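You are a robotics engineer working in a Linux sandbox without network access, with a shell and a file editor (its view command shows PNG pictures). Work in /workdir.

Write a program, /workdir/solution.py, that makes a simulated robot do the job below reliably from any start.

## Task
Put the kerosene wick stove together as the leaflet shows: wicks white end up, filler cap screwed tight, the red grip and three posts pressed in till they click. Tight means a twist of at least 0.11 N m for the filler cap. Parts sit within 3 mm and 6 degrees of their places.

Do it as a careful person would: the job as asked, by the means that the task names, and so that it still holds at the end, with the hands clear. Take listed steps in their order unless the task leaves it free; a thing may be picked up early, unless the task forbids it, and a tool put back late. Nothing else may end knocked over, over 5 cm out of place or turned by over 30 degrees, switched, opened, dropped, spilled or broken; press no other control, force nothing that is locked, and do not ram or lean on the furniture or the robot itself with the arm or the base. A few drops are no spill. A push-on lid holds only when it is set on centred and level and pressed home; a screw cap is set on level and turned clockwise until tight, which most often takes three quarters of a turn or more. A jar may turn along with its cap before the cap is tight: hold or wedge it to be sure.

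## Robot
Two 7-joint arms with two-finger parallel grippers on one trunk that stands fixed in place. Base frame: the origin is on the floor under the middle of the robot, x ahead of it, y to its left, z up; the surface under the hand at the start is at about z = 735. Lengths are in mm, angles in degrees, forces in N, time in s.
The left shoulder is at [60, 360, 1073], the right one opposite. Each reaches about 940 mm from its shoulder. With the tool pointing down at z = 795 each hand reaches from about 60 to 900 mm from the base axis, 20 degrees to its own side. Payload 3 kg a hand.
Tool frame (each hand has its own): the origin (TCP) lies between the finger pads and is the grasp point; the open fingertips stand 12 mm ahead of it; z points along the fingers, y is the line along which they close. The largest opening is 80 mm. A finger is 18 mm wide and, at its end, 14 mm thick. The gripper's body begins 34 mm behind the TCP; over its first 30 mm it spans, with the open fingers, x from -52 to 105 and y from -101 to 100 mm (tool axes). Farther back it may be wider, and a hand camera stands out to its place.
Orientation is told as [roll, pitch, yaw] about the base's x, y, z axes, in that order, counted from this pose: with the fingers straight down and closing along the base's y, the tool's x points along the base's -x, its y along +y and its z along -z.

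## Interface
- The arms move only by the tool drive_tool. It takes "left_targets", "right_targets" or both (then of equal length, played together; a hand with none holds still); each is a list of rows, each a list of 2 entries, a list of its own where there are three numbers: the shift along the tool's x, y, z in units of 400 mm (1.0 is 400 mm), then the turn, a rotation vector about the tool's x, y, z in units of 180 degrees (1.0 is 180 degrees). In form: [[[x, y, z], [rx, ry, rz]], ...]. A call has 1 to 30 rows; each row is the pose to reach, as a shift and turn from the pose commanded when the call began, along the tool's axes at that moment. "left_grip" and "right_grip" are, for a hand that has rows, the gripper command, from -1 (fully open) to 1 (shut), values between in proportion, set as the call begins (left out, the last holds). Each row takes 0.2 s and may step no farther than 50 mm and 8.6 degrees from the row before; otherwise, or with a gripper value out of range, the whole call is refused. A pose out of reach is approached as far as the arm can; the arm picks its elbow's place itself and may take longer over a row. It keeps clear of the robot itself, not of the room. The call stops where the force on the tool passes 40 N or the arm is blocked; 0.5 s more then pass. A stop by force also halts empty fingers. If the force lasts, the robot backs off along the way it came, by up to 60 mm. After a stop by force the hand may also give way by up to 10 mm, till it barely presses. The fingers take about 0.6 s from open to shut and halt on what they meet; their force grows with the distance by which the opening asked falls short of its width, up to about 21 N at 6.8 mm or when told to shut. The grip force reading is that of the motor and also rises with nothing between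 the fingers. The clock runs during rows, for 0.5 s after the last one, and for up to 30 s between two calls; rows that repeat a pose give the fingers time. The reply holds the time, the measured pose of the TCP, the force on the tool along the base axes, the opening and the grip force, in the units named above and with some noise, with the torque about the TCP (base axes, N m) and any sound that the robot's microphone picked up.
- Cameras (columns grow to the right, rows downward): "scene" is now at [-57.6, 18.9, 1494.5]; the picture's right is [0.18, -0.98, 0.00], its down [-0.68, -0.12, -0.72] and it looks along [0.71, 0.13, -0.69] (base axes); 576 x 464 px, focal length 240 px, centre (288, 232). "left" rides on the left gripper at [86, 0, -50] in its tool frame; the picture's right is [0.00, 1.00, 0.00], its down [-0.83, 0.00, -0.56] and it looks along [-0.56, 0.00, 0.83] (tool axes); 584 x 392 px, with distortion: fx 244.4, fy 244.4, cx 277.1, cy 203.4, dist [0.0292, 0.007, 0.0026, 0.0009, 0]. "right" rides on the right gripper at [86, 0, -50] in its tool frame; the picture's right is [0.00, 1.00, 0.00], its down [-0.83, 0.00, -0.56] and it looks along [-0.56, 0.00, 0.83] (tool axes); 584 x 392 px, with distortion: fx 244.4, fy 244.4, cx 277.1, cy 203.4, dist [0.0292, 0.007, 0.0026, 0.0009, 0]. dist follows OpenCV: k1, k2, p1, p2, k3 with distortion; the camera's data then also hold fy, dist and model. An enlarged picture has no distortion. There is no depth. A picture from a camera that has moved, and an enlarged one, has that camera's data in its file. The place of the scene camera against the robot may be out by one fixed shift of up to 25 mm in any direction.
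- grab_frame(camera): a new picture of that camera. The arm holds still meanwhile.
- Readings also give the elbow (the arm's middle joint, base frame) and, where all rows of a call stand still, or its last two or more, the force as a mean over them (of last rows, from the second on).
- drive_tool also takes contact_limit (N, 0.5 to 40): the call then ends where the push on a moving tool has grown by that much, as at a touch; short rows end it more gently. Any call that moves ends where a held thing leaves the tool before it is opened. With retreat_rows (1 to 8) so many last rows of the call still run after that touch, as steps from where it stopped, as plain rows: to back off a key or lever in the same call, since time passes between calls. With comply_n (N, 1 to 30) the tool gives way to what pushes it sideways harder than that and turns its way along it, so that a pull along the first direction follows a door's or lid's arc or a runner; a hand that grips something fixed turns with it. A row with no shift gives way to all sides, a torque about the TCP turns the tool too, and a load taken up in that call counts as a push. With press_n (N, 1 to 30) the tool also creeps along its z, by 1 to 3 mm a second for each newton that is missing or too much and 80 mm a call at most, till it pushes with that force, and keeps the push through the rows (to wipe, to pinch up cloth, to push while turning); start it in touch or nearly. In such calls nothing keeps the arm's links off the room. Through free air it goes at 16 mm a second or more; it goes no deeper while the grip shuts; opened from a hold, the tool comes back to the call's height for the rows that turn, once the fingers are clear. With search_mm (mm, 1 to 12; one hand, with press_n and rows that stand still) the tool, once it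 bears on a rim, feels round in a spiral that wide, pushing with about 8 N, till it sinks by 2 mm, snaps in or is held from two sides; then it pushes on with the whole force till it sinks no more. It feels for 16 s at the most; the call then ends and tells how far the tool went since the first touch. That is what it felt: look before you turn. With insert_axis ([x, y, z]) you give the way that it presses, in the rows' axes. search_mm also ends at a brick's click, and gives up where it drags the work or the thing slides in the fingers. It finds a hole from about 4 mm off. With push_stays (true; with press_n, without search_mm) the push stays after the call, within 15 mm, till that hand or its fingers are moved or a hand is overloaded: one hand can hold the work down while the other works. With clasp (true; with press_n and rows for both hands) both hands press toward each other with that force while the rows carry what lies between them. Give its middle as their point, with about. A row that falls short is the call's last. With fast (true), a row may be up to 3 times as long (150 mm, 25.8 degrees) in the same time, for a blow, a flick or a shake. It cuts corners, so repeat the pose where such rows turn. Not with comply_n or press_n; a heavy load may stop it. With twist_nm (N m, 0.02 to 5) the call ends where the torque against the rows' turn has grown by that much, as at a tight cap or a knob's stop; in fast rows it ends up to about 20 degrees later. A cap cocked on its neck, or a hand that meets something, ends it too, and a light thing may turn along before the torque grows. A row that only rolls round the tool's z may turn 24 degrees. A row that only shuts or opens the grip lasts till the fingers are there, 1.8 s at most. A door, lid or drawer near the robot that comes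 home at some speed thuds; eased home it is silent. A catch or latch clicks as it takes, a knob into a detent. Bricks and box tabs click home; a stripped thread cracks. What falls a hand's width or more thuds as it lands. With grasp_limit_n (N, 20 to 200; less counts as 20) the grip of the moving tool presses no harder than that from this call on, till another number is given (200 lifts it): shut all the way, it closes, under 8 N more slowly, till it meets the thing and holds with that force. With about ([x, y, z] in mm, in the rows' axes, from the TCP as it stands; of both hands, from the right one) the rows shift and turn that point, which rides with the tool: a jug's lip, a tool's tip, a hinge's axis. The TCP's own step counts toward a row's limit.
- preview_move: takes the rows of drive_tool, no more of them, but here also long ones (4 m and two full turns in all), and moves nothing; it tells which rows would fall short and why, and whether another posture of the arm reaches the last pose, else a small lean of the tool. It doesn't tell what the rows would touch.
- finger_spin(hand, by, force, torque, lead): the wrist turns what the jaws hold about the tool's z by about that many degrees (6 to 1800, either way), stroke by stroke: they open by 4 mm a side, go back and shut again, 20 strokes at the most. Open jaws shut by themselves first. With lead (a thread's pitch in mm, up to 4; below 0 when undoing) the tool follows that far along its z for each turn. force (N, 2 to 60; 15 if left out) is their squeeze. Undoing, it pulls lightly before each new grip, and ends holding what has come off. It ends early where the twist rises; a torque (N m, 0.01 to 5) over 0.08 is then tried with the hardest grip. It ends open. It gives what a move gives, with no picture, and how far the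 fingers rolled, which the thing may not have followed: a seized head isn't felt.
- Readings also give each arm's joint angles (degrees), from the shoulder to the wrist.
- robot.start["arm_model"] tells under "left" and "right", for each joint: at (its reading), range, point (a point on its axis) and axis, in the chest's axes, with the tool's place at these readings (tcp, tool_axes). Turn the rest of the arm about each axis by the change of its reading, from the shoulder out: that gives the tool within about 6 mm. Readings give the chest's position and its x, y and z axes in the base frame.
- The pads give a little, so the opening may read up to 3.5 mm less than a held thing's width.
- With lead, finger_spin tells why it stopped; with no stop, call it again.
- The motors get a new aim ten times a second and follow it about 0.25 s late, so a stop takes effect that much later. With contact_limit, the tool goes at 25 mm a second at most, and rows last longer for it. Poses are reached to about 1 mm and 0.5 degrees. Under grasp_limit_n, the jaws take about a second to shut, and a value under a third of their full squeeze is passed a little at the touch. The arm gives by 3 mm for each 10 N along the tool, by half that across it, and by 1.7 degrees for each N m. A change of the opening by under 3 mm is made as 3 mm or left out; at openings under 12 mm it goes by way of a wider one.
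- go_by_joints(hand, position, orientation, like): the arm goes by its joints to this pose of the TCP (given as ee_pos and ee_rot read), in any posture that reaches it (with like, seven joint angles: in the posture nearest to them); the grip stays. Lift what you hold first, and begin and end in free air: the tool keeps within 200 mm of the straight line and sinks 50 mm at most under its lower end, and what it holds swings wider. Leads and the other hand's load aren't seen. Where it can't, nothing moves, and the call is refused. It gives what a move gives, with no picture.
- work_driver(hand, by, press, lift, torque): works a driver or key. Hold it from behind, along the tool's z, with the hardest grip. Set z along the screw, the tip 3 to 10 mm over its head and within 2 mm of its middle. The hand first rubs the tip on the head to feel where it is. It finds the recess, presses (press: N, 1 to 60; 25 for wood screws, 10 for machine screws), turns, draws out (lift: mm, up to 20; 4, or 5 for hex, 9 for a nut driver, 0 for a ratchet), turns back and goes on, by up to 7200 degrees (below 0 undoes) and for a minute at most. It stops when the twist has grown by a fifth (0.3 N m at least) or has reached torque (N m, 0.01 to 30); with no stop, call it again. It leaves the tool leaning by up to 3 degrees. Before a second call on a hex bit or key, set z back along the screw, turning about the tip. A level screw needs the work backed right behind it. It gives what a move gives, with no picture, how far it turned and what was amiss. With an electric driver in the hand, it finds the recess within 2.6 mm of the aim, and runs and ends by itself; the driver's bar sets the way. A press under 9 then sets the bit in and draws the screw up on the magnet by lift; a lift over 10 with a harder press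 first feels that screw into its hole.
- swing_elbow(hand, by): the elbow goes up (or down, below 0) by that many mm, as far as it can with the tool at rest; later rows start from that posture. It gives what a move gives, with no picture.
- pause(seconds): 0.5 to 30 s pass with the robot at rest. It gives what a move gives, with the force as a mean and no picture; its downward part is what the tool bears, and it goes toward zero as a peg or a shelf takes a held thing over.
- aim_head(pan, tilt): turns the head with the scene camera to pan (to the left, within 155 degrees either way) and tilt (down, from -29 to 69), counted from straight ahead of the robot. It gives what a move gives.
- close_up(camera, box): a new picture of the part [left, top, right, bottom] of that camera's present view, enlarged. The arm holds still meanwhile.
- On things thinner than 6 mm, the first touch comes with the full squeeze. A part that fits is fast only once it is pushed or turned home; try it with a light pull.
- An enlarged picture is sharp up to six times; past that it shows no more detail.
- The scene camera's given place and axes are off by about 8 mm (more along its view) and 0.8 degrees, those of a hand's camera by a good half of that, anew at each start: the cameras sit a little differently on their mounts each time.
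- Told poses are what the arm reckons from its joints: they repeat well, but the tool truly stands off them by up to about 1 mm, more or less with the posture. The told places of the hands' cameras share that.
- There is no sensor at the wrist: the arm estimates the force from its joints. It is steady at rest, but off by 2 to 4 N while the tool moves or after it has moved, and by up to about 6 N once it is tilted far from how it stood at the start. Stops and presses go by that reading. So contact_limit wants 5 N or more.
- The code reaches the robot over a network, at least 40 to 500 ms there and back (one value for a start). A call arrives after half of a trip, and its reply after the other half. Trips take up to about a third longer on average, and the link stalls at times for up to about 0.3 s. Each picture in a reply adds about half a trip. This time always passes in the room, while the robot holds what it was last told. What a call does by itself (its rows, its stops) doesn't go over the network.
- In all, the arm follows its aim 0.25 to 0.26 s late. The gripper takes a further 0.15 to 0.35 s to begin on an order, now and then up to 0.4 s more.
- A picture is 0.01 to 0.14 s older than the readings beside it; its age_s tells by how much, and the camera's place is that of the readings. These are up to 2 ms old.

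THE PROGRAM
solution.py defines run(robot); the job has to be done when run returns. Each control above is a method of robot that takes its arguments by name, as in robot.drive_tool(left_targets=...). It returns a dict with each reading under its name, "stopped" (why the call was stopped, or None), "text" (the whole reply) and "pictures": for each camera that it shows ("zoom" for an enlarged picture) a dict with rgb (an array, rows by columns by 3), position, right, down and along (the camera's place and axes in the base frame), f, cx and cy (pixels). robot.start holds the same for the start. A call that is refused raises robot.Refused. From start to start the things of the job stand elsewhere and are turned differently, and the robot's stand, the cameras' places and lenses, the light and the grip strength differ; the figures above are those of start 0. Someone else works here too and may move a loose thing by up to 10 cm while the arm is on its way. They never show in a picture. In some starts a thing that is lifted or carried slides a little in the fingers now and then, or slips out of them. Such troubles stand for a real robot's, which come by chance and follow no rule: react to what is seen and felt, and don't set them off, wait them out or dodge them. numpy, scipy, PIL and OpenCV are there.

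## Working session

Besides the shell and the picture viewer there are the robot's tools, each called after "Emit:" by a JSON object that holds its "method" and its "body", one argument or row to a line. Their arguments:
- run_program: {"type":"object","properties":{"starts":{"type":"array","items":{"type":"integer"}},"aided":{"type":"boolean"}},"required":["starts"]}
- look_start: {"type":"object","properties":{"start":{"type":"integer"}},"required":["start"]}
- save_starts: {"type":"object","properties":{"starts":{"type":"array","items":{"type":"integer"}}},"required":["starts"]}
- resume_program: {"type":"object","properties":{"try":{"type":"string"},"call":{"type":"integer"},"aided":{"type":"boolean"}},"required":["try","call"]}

Start 0 reads:
time_s: 0.0
left_ee_pos: [579.6, 276.2, 1099.2]
left_ee_rot: [0.0, 0.1, 0.0]
left_ft_force: [0.0, 0.0, 0.0]
left_wrist_torque: [0.0, 0.0, 0.0]
left_opening: 80.0
left_finger_force: 0.0
left_joint angles: [5.4, -4.8, 3.6, 119.9, 0.3, 64.9, 8.9]
left_elbow: [115.1, 349.9, 1395.1]
right_ee_pos: [591.8, -264.8, 1032.2]
right_ee_rot: [0.0, 0.0, 0.0]
right_ft_force: [0.0, 0.0, 0.0]
right_wrist_torque: [0.0, 0.0, 0.0]
right_opening: 80.0
right_finger_force: 0.1
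right_joint angles: [5.6, 1.1, 4.6, 123.2, -0.1, 55.7, 10.2]
right_elbow: [147.0, -345.0, 1387.1]
chest position: [-0.1, 0.0, 1073.0]
chest axes: [[1.0, 0.0, 0.0], [0.0, 1.0, 0.0], [0.0, 0.0, 1.0]]
head pan, tilt: [10.1, 43.6]
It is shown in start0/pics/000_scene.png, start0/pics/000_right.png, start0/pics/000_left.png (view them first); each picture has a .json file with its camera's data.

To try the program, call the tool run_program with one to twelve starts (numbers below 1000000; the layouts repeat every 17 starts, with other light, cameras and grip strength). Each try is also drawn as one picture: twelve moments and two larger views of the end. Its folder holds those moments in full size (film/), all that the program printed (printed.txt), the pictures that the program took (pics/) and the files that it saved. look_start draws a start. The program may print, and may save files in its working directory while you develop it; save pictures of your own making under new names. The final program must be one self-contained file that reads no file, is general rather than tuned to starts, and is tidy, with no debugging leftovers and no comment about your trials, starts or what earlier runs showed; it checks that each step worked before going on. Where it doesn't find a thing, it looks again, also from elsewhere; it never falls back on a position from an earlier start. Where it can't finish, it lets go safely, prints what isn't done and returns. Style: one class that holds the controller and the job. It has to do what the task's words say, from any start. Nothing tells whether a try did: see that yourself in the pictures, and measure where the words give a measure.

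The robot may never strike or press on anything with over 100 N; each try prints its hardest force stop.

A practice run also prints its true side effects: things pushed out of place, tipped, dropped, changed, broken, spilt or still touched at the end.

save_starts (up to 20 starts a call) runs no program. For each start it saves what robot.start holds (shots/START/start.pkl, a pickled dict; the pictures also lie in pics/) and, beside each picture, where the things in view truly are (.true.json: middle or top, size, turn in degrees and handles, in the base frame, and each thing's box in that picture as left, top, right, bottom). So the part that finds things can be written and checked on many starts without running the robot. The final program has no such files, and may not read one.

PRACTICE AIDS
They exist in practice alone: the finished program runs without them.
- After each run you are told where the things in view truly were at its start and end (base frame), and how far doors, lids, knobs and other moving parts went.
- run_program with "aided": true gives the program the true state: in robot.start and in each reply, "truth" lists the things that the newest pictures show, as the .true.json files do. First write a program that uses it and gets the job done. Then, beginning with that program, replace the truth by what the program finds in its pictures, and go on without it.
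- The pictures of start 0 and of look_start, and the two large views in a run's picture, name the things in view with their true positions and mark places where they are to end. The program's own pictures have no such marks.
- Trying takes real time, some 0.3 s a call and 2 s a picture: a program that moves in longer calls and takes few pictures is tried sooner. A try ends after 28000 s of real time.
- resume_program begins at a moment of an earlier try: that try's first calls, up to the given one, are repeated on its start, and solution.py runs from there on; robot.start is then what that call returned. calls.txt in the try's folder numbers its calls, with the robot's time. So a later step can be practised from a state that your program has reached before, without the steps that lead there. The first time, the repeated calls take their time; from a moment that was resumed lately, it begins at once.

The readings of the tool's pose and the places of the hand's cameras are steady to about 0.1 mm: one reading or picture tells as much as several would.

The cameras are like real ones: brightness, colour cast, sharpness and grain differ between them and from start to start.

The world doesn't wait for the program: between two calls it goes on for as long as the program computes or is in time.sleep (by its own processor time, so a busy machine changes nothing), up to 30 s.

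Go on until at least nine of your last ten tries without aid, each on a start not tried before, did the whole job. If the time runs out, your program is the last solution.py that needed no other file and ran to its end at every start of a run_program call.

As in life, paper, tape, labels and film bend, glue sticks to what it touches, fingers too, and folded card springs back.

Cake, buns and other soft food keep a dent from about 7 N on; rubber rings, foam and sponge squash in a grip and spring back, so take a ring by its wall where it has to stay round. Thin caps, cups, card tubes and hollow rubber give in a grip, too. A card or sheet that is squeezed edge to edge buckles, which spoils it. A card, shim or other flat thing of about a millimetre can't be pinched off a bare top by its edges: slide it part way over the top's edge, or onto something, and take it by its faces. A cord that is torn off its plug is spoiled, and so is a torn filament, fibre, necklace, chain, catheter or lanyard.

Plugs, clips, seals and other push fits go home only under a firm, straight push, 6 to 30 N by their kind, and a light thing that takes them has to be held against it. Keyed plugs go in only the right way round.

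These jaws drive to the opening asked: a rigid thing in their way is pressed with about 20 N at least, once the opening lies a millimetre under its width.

```bash
cd /workdir; ls -laR . | head -50; cat start0/pics/*.json; nproc; free -g; python3 -V; python3 -c "import cv2, scipy, numpy; print(cv2.__version__, scipy.__version__, numpy.__version__)"
```

```text
.:
total 16
drwxr-xr-x  4 agent agent 4096 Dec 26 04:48 .
drwxr-xr-x 22 root  root  4096 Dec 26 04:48 ..
drwxr-xr-x  2 agent agent 4096 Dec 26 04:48 pics
drwxr-xr-x  3 agent agent 4096 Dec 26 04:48 start0

./pics:
total 8
drwxr-xr-x 2 agent agent 4096 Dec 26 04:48 .
drwxr-xr-x 4 agent agent 4096 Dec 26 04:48 ..

./start0:
total 12
drwxr-xr-x 3 agent agent 4096 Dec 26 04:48 .
drwxr-xr-x 4 agent agent 4096 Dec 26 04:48 ..
drwxr-xr-x 2 agent agent 4096 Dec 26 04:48 pics

./start0/pics:
total 1136
drwxr-xr-x 2 agent agent   4096 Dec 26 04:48 .
drwxr-xr-x 3 agent agent   4096 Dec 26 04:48 ..
-rw-r--r-- 1 agent agent    269 Jan  1  1970 000_left.json
-rw-r--r-- 1 agent agent 352817 Jan  1  1970 000_left.png
-rw-r--r-- 1 agent agent    272 Jan  1  1970 000_right.json
-rw-r--r-- 1 agent agent 371608 Jan  1  1970 000_right.png
-rw-r--r-- 1 agent agent    195 Jan  1  1970 000_scene.json
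-rw-r--r-- 1 agent agent 412776 Jan  1  1970 000_scene.png
{"position": [494.1, 276.0, 1150.2], "right": [0.001, 1.0, 0.0004], "down": [0.8274, -0.0011, 0.5616], "along": [0.5616, -0.0003, -0.8274], "f": 244.4, "cx": 277.1, "cy": 203.4, "fy": 244.4, "dist": [0.0292, 0.007, 0.0026, 0.0009, 0], "model": "radial", "age_s": 0.028}{"position": [505.6, -264.3, 1082.3], "right": [0.0008, 1.0, -0.0001], "down": [0.8266, -0.0006, 0.5628], "along": [0.5628, -0.0006, -0.8266], "f": 244.4, "cx": 277.1, "cy": 203.4, "fy": 244.4, "dist": [0.0292, 0.007, 0.0026, 0.0009, 0], "model": "radial", "age_s": 0.048}{"position": [-57.6, 18.9, 1494.5], "right": [0.1756, -0.9845, 0.0], "down": [-0.6794, -0.1212, -0.7237], "along": [0.7125, 0.1271, -0.6901], "f": 240.2, "cx": 288.0, "cy": 232.0, "age_s": 0.039}2
               total        used        free      shared  buff/cache   available
Mem:               3           0           3           0           0           3
Swap:              0           0           0
Python 3.13.15
4.12.0 1.16.1 2.3.5
```

View /workdir/start0/pics/000_scene.png

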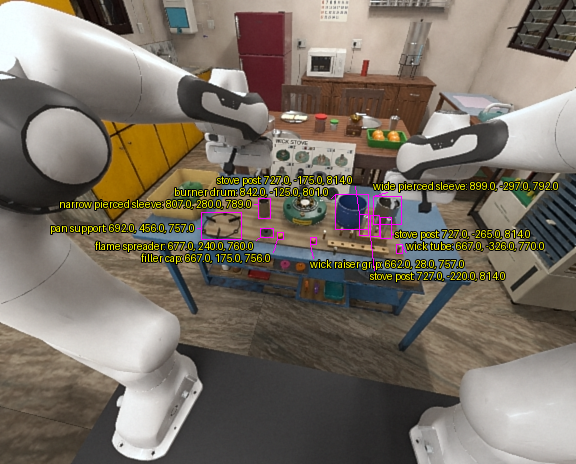

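View /workdir/start0/pics/000_right.png

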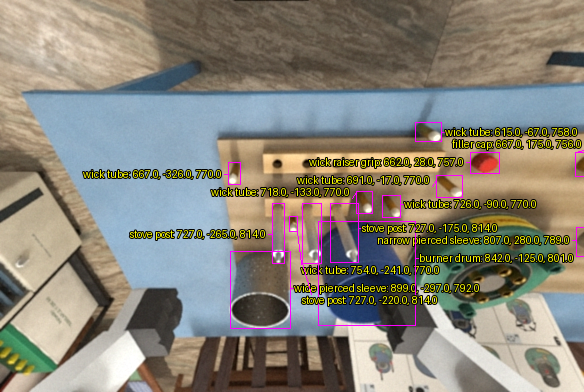

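View /workdir/start0/pics/000_left.png

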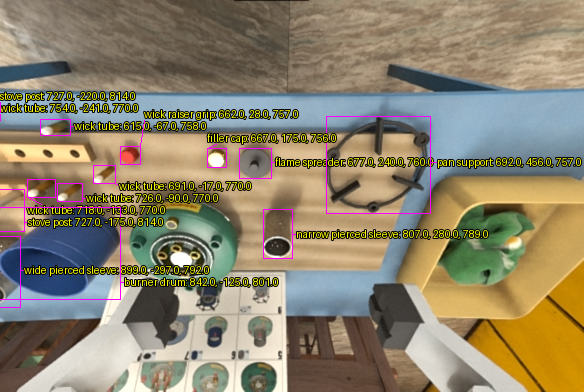

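Emit:
{"method": "save_starts", "body": {
  "starts": [0,1,2,3,4,5,6,7,8,9,10,11,12,13,14,15,16]
}}

```text
shots/0: start.pkl, pics/000_scene.true.json, pics/000_right.true.json, pics/000_left.true.json
shots/1: start.pkl, pics/000_scene.true.json, pics/000_right.true.json, pics/000_left.true.json
shots/2: start.pkl, pics/000_scene.true.json, pics/000_right.true.json, pics/000_left.true.json
shots/3: start.pkl, pics/000_scene.true.json, pics/000_right.true.json, pics/000_left.true.json
shots/4: start.pkl, pics/000_scene.true.json, pics/000_right.true.json, pics/000_left.true.json
shots/5: start.pkl, pics/000_scene.true.json, pics/000_right.true.json, pics/000_left.true.json
shots/6: start.pkl, pics/000_scene.true.json, pics/000_right.true.json, pics/000_left.true.json
shots/7: start.pkl, pics/000_scene.true.json, pics/000_right.true.json, pics/000_left.true.json
shots/8: start.pkl, pics/000_scene.true.json, pics/000_right.true.json, pics/000_left.true.json
shots/9: start.pkl, pics/000_scene.true.json, pics/000_right.true.json, pics/000_left.true.json
shots/10: start.pkl, pics/000_scene.true.json, pics/000_right.true.json, pics/000_left.true.json
shots/11: start.pkl, pics/000_scene.true.json, pics/000_right.true.json, pics/000_left.true.json
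shots/12: start.pkl, pics/000_scene.true.json, pics/000_right.true.json, pics/000_left.true.json
shots/13: start.pkl, pics/000_scene.true.json, pics/000_right.true.json, pics/000_left.true.json
shots/14: start.pkl, pics/000_scene.true.json, pics/000_right.true.json, pics/000_left.true.json
shots/15: start.pkl, pics/000_scene.true.json, pics/000_right.true.json, pics/000_left.true.json
shots/16: start.pkl, pics/000_scene.true.json, pics/000_right.true.json, pics/000_left.true.json
```

Emit:
{"method": "look_start", "body": {
  "start": 1
}}

```text
time_s: 0.0
left_ee_pos: [468.7, 279.8, 1067.1]
left_ee_rot: [-0.1, 0.0, 0.0]
left_ft_force: [0.0, 0.0, 0.0]
left_wrist_torque: [0.0, 0.0, 0.0]
left_opening: 79.9
left_finger_force: 0.0
left_joint angles: [4.6, -22.7, 6.1, 142.8, 2.9, 59.7, 8.8]
left_elbow: [13.0, 354.9, 1396.0]
right_ee_pos: [584.9, -210.3, 1071.7]
right_ee_rot: [0.0, 0.0, 0.0]
right_ft_force: [0.0, 0.0, 0.0]
right_wrist_torque: [0.0, 0.0, 0.0]
right_opening: 79.9
right_finger_force: 0.1
right_joint angles: [11.6, -0.3, 4.3, 118.8, 0.0, 61.5, 15.9]
right_elbow: [137.9, -338.2, 1389.0]
chest position: [0.1, -0.0, 1072.9]
chest axes: [[1.0, 0.0, 0.0], [0.0, 1.0, 0.0], [0.0, 0.0, 1.0]]
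head pan, tilt: [3.6, 37.6]
pictures: runs/002_start1/pics/000_scene.png, runs/002_start1/pics/000_right.png, runs/002_start1/pics/000_left.png
```

```bash
cd /workdir; cat shots/0/pics/000_scene.true.json; echo; cat shots/0/pics/000_left.true.json; echo; python3 -c "
import pickle
d=pickle.load(open('shots/0/start.pkl','rb'))
for k,v in d.items():
    if k=='pictures':
        for c,p in v.items(): print(c,{a:(b if a!='rgb' else b.shape) for a,b in p.items()})
    else: print(k,repr(v))
"
```

```text
{"time_s": 0.0, "things": [{"name": "wick tube", "centre": [691.0, -17.0, 770.0], "size": [12.0, 12.0, 46.0], "yaw": -178.0, "tilt": 0, "foot_top_z": [747.0, 793.0]}, {"name": "wick tube", "centre": [615.0, -67.0, 758.0], "size": [12.0, 12.0, 46.0], "yaw": 42.0, "tilt": 0, "foot_top_z": [735.0, 781.0]}, {"name": "wick tube", "centre": [726.0, -90.0, 770.0], "size": [12.0, 12.0, 46.0], "yaw": 87.0, "tilt": 0, "foot_top_z": [747.0, 793.0]}, {"name": "wick tube", "centre": [718.0, -133.0, 770.0], "size": [12.0, 12.0, 46.0], "yaw": 162.0, "tilt": 0, "foot_top_z": [747.0, 793.0]}, {"name": "wick tube", "centre": [667.0, -326.0, 770.0], "size": [12.0, 12.0, 46.0], "yaw": 119.0, "tilt": 0, "foot_top_z": [747.0, 793.0], "box": [396, 244, 402, 253]}, {"name": "wick tube", "centre": [754.0, -241.0, 770.0], "size": [12.0, 12.0, 46.0], "yaw": -4.0, "tilt": 0, "foot_top_z": [747.0, 793.0]}, {"name": "narrow pierced sleeve", "centre": [807.0, 280.0, 789.0], "size": [52.0, 50.0, 84.0], "yaw": -90.0, "tilt": 0, "foot_top_z": [747.0, 831.0], "box": [258, 198, 270, 218]}, {"name": "wide pierced sleeve", "centre": [899.0, -297.0, 792.0], "size": [103.0, 103.0, 90.0], "yaw": -115.0, "tilt": 0, "foot_top_z": [747.0, 837.0], "box": [373, 196, 401, 224]}, {"name": "burner drum", "centre": [842.0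, -125.0, 801.0], "size": [131.0, 131.0, 108.0], "yaw": -90.0, "tilt": 0, "foot_top_z": [747.0, 855.0], "box": [335, 194, 368, 229]}, {"name": "flame spreader", "centre": [677.0, 240.0, 760.0], "size": [57.0, 57.0, 27.0], "yaw": -90.0, "tilt": 0, "foot_top_z": [747.0, 774.0], "box": [260, 228, 273, 237]}, {"name": "pan support", "centre": [692.0, 456.0, 757.0], "size": [177.0, 190.0, 23.0], "yaw": -80.0, "tilt": 0, "foot_top_z": [746.0, 769.0], "box": [201, 212, 241, 239]}, {"name": "filler cap", "centre": [667.0, 175.0, 756.0], "size": [29.0, 29.0, 18.0], "yaw": 166.0, "tilt": 0, "foot_top_z": [747.0, 764.0], "box": [277, 232, 283, 239]}, {"name": "wick raiser grip", "centre": [662.0, 28.0, 757.0], "size": [24.0, 24.0, 20.0], "yaw": -114.0, "tilt": 0, "foot_top_z": [747.0, 766.0], "box": [310, 237, 316, 244]}, {"name": "stove post", "centre": [727.0, -175.0, 814.0], "size": [14.0, 14.0, 134.0], "yaw": -90.0, "tilt": 0, "foot_top_z": [747.0, 881.0], "box": [359, 214, 368, 235]}, {"name": "stove post", "centre": [727.0, -220.0, 814.0], "size": [14.0, 14.0, 134.0], "yaw": -90.0, "tilt": 0, "foot_top_z": [747.0, 881.0], "box": [370, 215, 379, 236]}, {"name": "stove post", "centre": [727.0, -265.0, 814.0], "size": [14.0, 14.0, 134.0], "yaw": -90.0, "tilt": 0, "foot_top_z": [747.0, 881.0], "box": [380, 217, 391, 238]}]}
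{"time_s": 0.0, "things": [{"name": "wick tube", "centre": [691.0, -17.0, 770.0], "size": [12.0, 12.0, 46.0], "yaw": -178.0, "tilt": 0, "foot_top_z": [747.0, 793.0], "box": [93, 165, 115, 183]}, {"name": "wick tube", "centre": [615.0, -67.0, 758.0], "size": [12.0, 12.0, 46.0], "yaw": 42.0, "tilt": 0, "foot_top_z": [735.0, 781.0], "box": [40, 119, 70, 135]}, {"name": "wick tube", "centre": [726.0, -90.0, 770.0], "size": [12.0, 12.0, 46.0], "yaw": 87.0, "tilt": 0, "foot_top_z": [747.0, 793.0], "box": [57, 183, 82, 201]}, {"name": "wick tube", "centre": [718.0, -133.0, 770.0], "size": [12.0, 12.0, 46.0], "yaw": 162.0, "tilt": 0, "foot_top_z": [747.0, 793.0], "box": [27, 179, 55, 197]}, {"name": "wick tube", "centre": [667.0, -326.0, 770.0], "size": [12.0, 12.0, 46.0], "yaw": 119.0, "tilt": 0, "foot_top_z": [747.0, 793.0]}, {"name": "wick tube", "centre": [754.0, -241.0, 770.0], "size": [12.0, 12.0, 46.0], "yaw": -4.0, "tilt": 0, "foot_top_z": [747.0, 793.0], "box": [-29, 201, -7, 213]}, {"name": "narrow pierced sleeve", "centre": [807.0, 280.0, 789.0], "size": [52.0, 50.0, 84.0], "yaw": -90.0, "tilt": 0, "foot_top_z": [747.0, 831.0], "box": [263, 209, 292, 258]}, {"name": "wide pierced sleeve", "centre": [899.0, -297.0, 792.0], "size": [103.0, 103.0, 90.0], "yaw": -115.0, "tilt": 0, "foot_top_z": [747.0, 837.0], "box": [-41, 236, 20, 307]}, {"name": "burner drum", "centre": [842.0, -125.0, 801.0], "size": [131.0, 131.0, 108.0], "yaw": -90.0, "tilt": 0, "foot_top_z": [747.0, 855.0], "box": [-3, 207, 120, 299]}, {"name": "flame spreader", "centre": [677.0, 240.0, 760.0], "size": [57.0, 57.0, 27.0], "yaw": -90.0, "tilt": 0, "foot_top_z": [747.0, 774.0], "box": [239, 148, 271, 178]}, {"name": "pan support", "centre": [692.0, 456.0, 757.0], "size": [177.0, 190.0, 23.0], "yaw": -80.0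, "tilt": 0, "foot_top_z": [746.0, 769.0], "box": [326, 116, 430, 213]}, {"name": "filler cap", "centre": [667.0, 175.0, 756.0], "size": [29.0, 29.0, 18.0], "yaw": 166.0, "tilt": 0, "foot_top_z": [747.0, 764.0], "box": [207, 148, 226, 167]}, {"name": "wick raiser grip", "centre": [662.0, 28.0, 757.0], "size": [24.0, 24.0, 20.0], "yaw": -114.0, "tilt": 0, "foot_top_z": [747.0, 766.0], "box": [120, 146, 140, 164]}, {"name": "stove post", "centre": [727.0, -175.0, 814.0], "size": [14.0, 14.0, 134.0], "yaw": -90.0, "tilt": 0, "foot_top_z": [747.0, 881.0], "box": [-38, 189, 24, 231]}, {"name": "stove post", "centre": [727.0, -220.0, 814.0], "size": [14.0, 14.0, 134.0], "yaw": -90.0, "tilt": 0, "foot_top_z": [747.0, 881.0], "box": [-38, 189, -4, 212]}, {"name": "stove post", "centre": [727.0, -265.0, 814.0], "size": [14.0, 14.0, 134.0], "yaw": -90.0, "tilt": 0, "foot_top_z": [747.0, 881.0]}]}
stopped None
text 'time_s: 0.0\nleft_ee_pos: [579.6, 276.2, 1099.2]\nleft_ee_rot: [0.0, 0.1, 0.0]\nleft_ft_force: [0.0, 0.0, 0.0]\nleft_wrist_torque: [0.0, 0.0, 0.0]\nleft_opening: 80.0\nleft_finger_force: 0.0\nleft_joint angles: [5.4, -4.8, 3.6, 119.9, 0.3, 64.9, 8.9]\nleft_elbow: [115.1, 349.9, 1395.1]\nright_ee_pos: [591.8, -264.8, 1032.2]\nright_ee_rot: [0.0, 0.0, 0.0]\nright_ft_force: [0.0, 0.0, 0.0]\nright_wrist_torque: [0.0, 0.0, 0.0]\nright_opening: 80.0\nright_finger_force: 0.1\nright_joint angles: [5.6, 1.1, 4.6, 123.2, -0.1, 55.7, 10.2]\nright_elbow: [147.0, -345.0, 1387.1]\nchest position: [-0.1, 0.0, 1073.0]\nchest axes: [[1.0, 0.0, 0.0], [0.0, 1.0, 0.0], [0.0, 0.0, 1.0]]\nhead pan, tilt: [10.1, 43.6]'
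time_s 0.0
left_ee_pos [579.6, 276.2, 1099.2]
left_ee_rot [0.0, 0.1, 0.0]
left_ft_force [0.0, 0.0, 0.0]
left_wrist_torque [0.0, 0.0, 0.0]
left_opening 80.0
left_finger_force 0.0
left_joint angles [5.4, -4.8, 3.6, 119.9, 0.3, 64.9, 8.9]
left_elbow [115.1, 349.9, 1395.1]
right_ee_pos [591.8, -264.8, 1032.2]
right_ee_rot [0.0, 0.0, 0.0]
right_ft_force [0.0, 0.0, 0.0]
right_wrist_torque [0.0, 0.0, 0.0]
right_opening 80.0
right_finger_force 0.1
right_joint angles [5.6, 1.1, 4.6, 123.2, -0.1, 55.7, 10.2]
right_elbow [147.0, -345.0, 1387.1]
chest position [-0.1, 0.0, 1073.0]
chest axes [[1.0, 0.0, 0.0], [0.0, 1.0, 0.0], [0.0, 0.0, 1.0]]
head pan, tilt [10.1, 43.6]
scene {'position': array([ -57.6,   18.9, 1494.5]), 'right': array([ 0.1756, -0.9845,  0.    ]), 'down': array([-0.6794, -0.1212, -0.7237]), 'along': array([ 0.7125,  0.1271, -0.6901]), 'f': 240.2, 'cx': 288.0, 'cy': 232.0, 'age_s': 0.039, 'rgb': (464, 576, 3)}
right {'position': array([ 505.6, -264.3, 1082.3]), 'right': array([ 8.e-04,  1.e+00, -1.e-04]), 'down': array([ 8.266e-01, -6.000e-04,  5.628e-01]), 'along': array([ 5.628e-01, -6.000e-04, -8.266e-01]), 'f': 244.4, 'cx': 277.1, 'cy': 203.4, 'fy': 244.4, 'dist': array([0.0292, 0.007 , 0.0026, 0.0009, 0.    ]), 'model': 'radial', 'age_s': 0.048, 'rgb': (392, 584, 3)}
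left {'position': array([ 494.1,  276. , 1150.2]), 'right': array([1.e-03, 1.e+00, 4.e-04]), 'down': array([ 0.8274, -0.0011,  0.5616]), 'along': array([ 5.616e-01, -3.000e-04, -8.274e-01]), 'f': 244.4, 'cx': 277.1, 'cy': 203.4, 'fy': 244.4, 'dist': array([0.0292, 0.007 , 0.0026, 0.0009, 0.    ]), 'model': 'radial', 'age_s': 0.028, 'rgb': (392, 584, 3)}
arm_model {'left': {'at': [5.43, -4.77, 3.62, 119.93, 0.32, 64.9, 8.91], 'range': [[-164.0, 164.0], [-99.0, 99.0], [-164.0, 164.0], [6.0, 174.0], [-164.0, 164.0], [-33.0, 179.0], [-209.0, 119.0]], 'point': [[60.0, 360.0, 0.0], [60.0, 360.0, 0.0], [33.8, 362.5, 314.9], [115.0, 349.5, 321.8], [493.0, 289.9, 233.1], [493.0, 289.9, 233.1], [579.8, 276.3, 126.0]], 'axis': [[0.0, 0.0, -1.0], [0.0946, 0.9955, 0.0], [0.0828, -0.0079, -0.9965], [0.1571, 0.9876, 0.0053], [-0.8942, 0.14, 0.4253], [0.1548, 0.988, 0.0002], [0.0011, -0.0004, 1.0]], 'slides': [False, False, False, False, False, False, False], 'tcp': [579.7, 276.3, 26.0], 'tool_axes': [[-1.0, -0.0002, 0.0011], [-0.0002, 1.0, 0.0004], [-0.0011, 0.0004, -1.0]]}, 'right': {'at': [5.59, 1.08, 4.57, 123.23, -0.12, 55.67, 10.21], 'range': [[-164.0, 164.0], [-99.0, 99.0], [-164.0, 164.0], [6.0, 174.0], [-164.0, 164.0], [-33.0, 179.0], [-209.0, 119.0]], 'point': [[60.0, -360.0, 0.0], [60.0, -360.0, 0.0], [65.9, -359.4, 315.9], [147.1, -344.9, 314.4], [505.1, -280.6, 166.1], [505.1, -280.6, 166.1], [591.7, -265.0, 59.1]], 'axis': [[0.0, 0.0, 1.0], [-0.0974, 0.9953, 0.0], [0.0188, 0.0018, 0.9998], [-0.1762, 0.9843, 0.0015], [0.8129, 0.1464, -0.5637], [-0.1774, 0.9841, -0.0002], [0.0003, -0.0001, -1.0]], 'slides': [False, False, False, False, False, False, False], 'tcp': [591.8, -265.0, -40.9], 'tool_axes': [[-1.0, -0.0002, -0.0003], [-0.0002, 1.0, -0.0001], [0.0003, -0.0001, -1.0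]]}}
```

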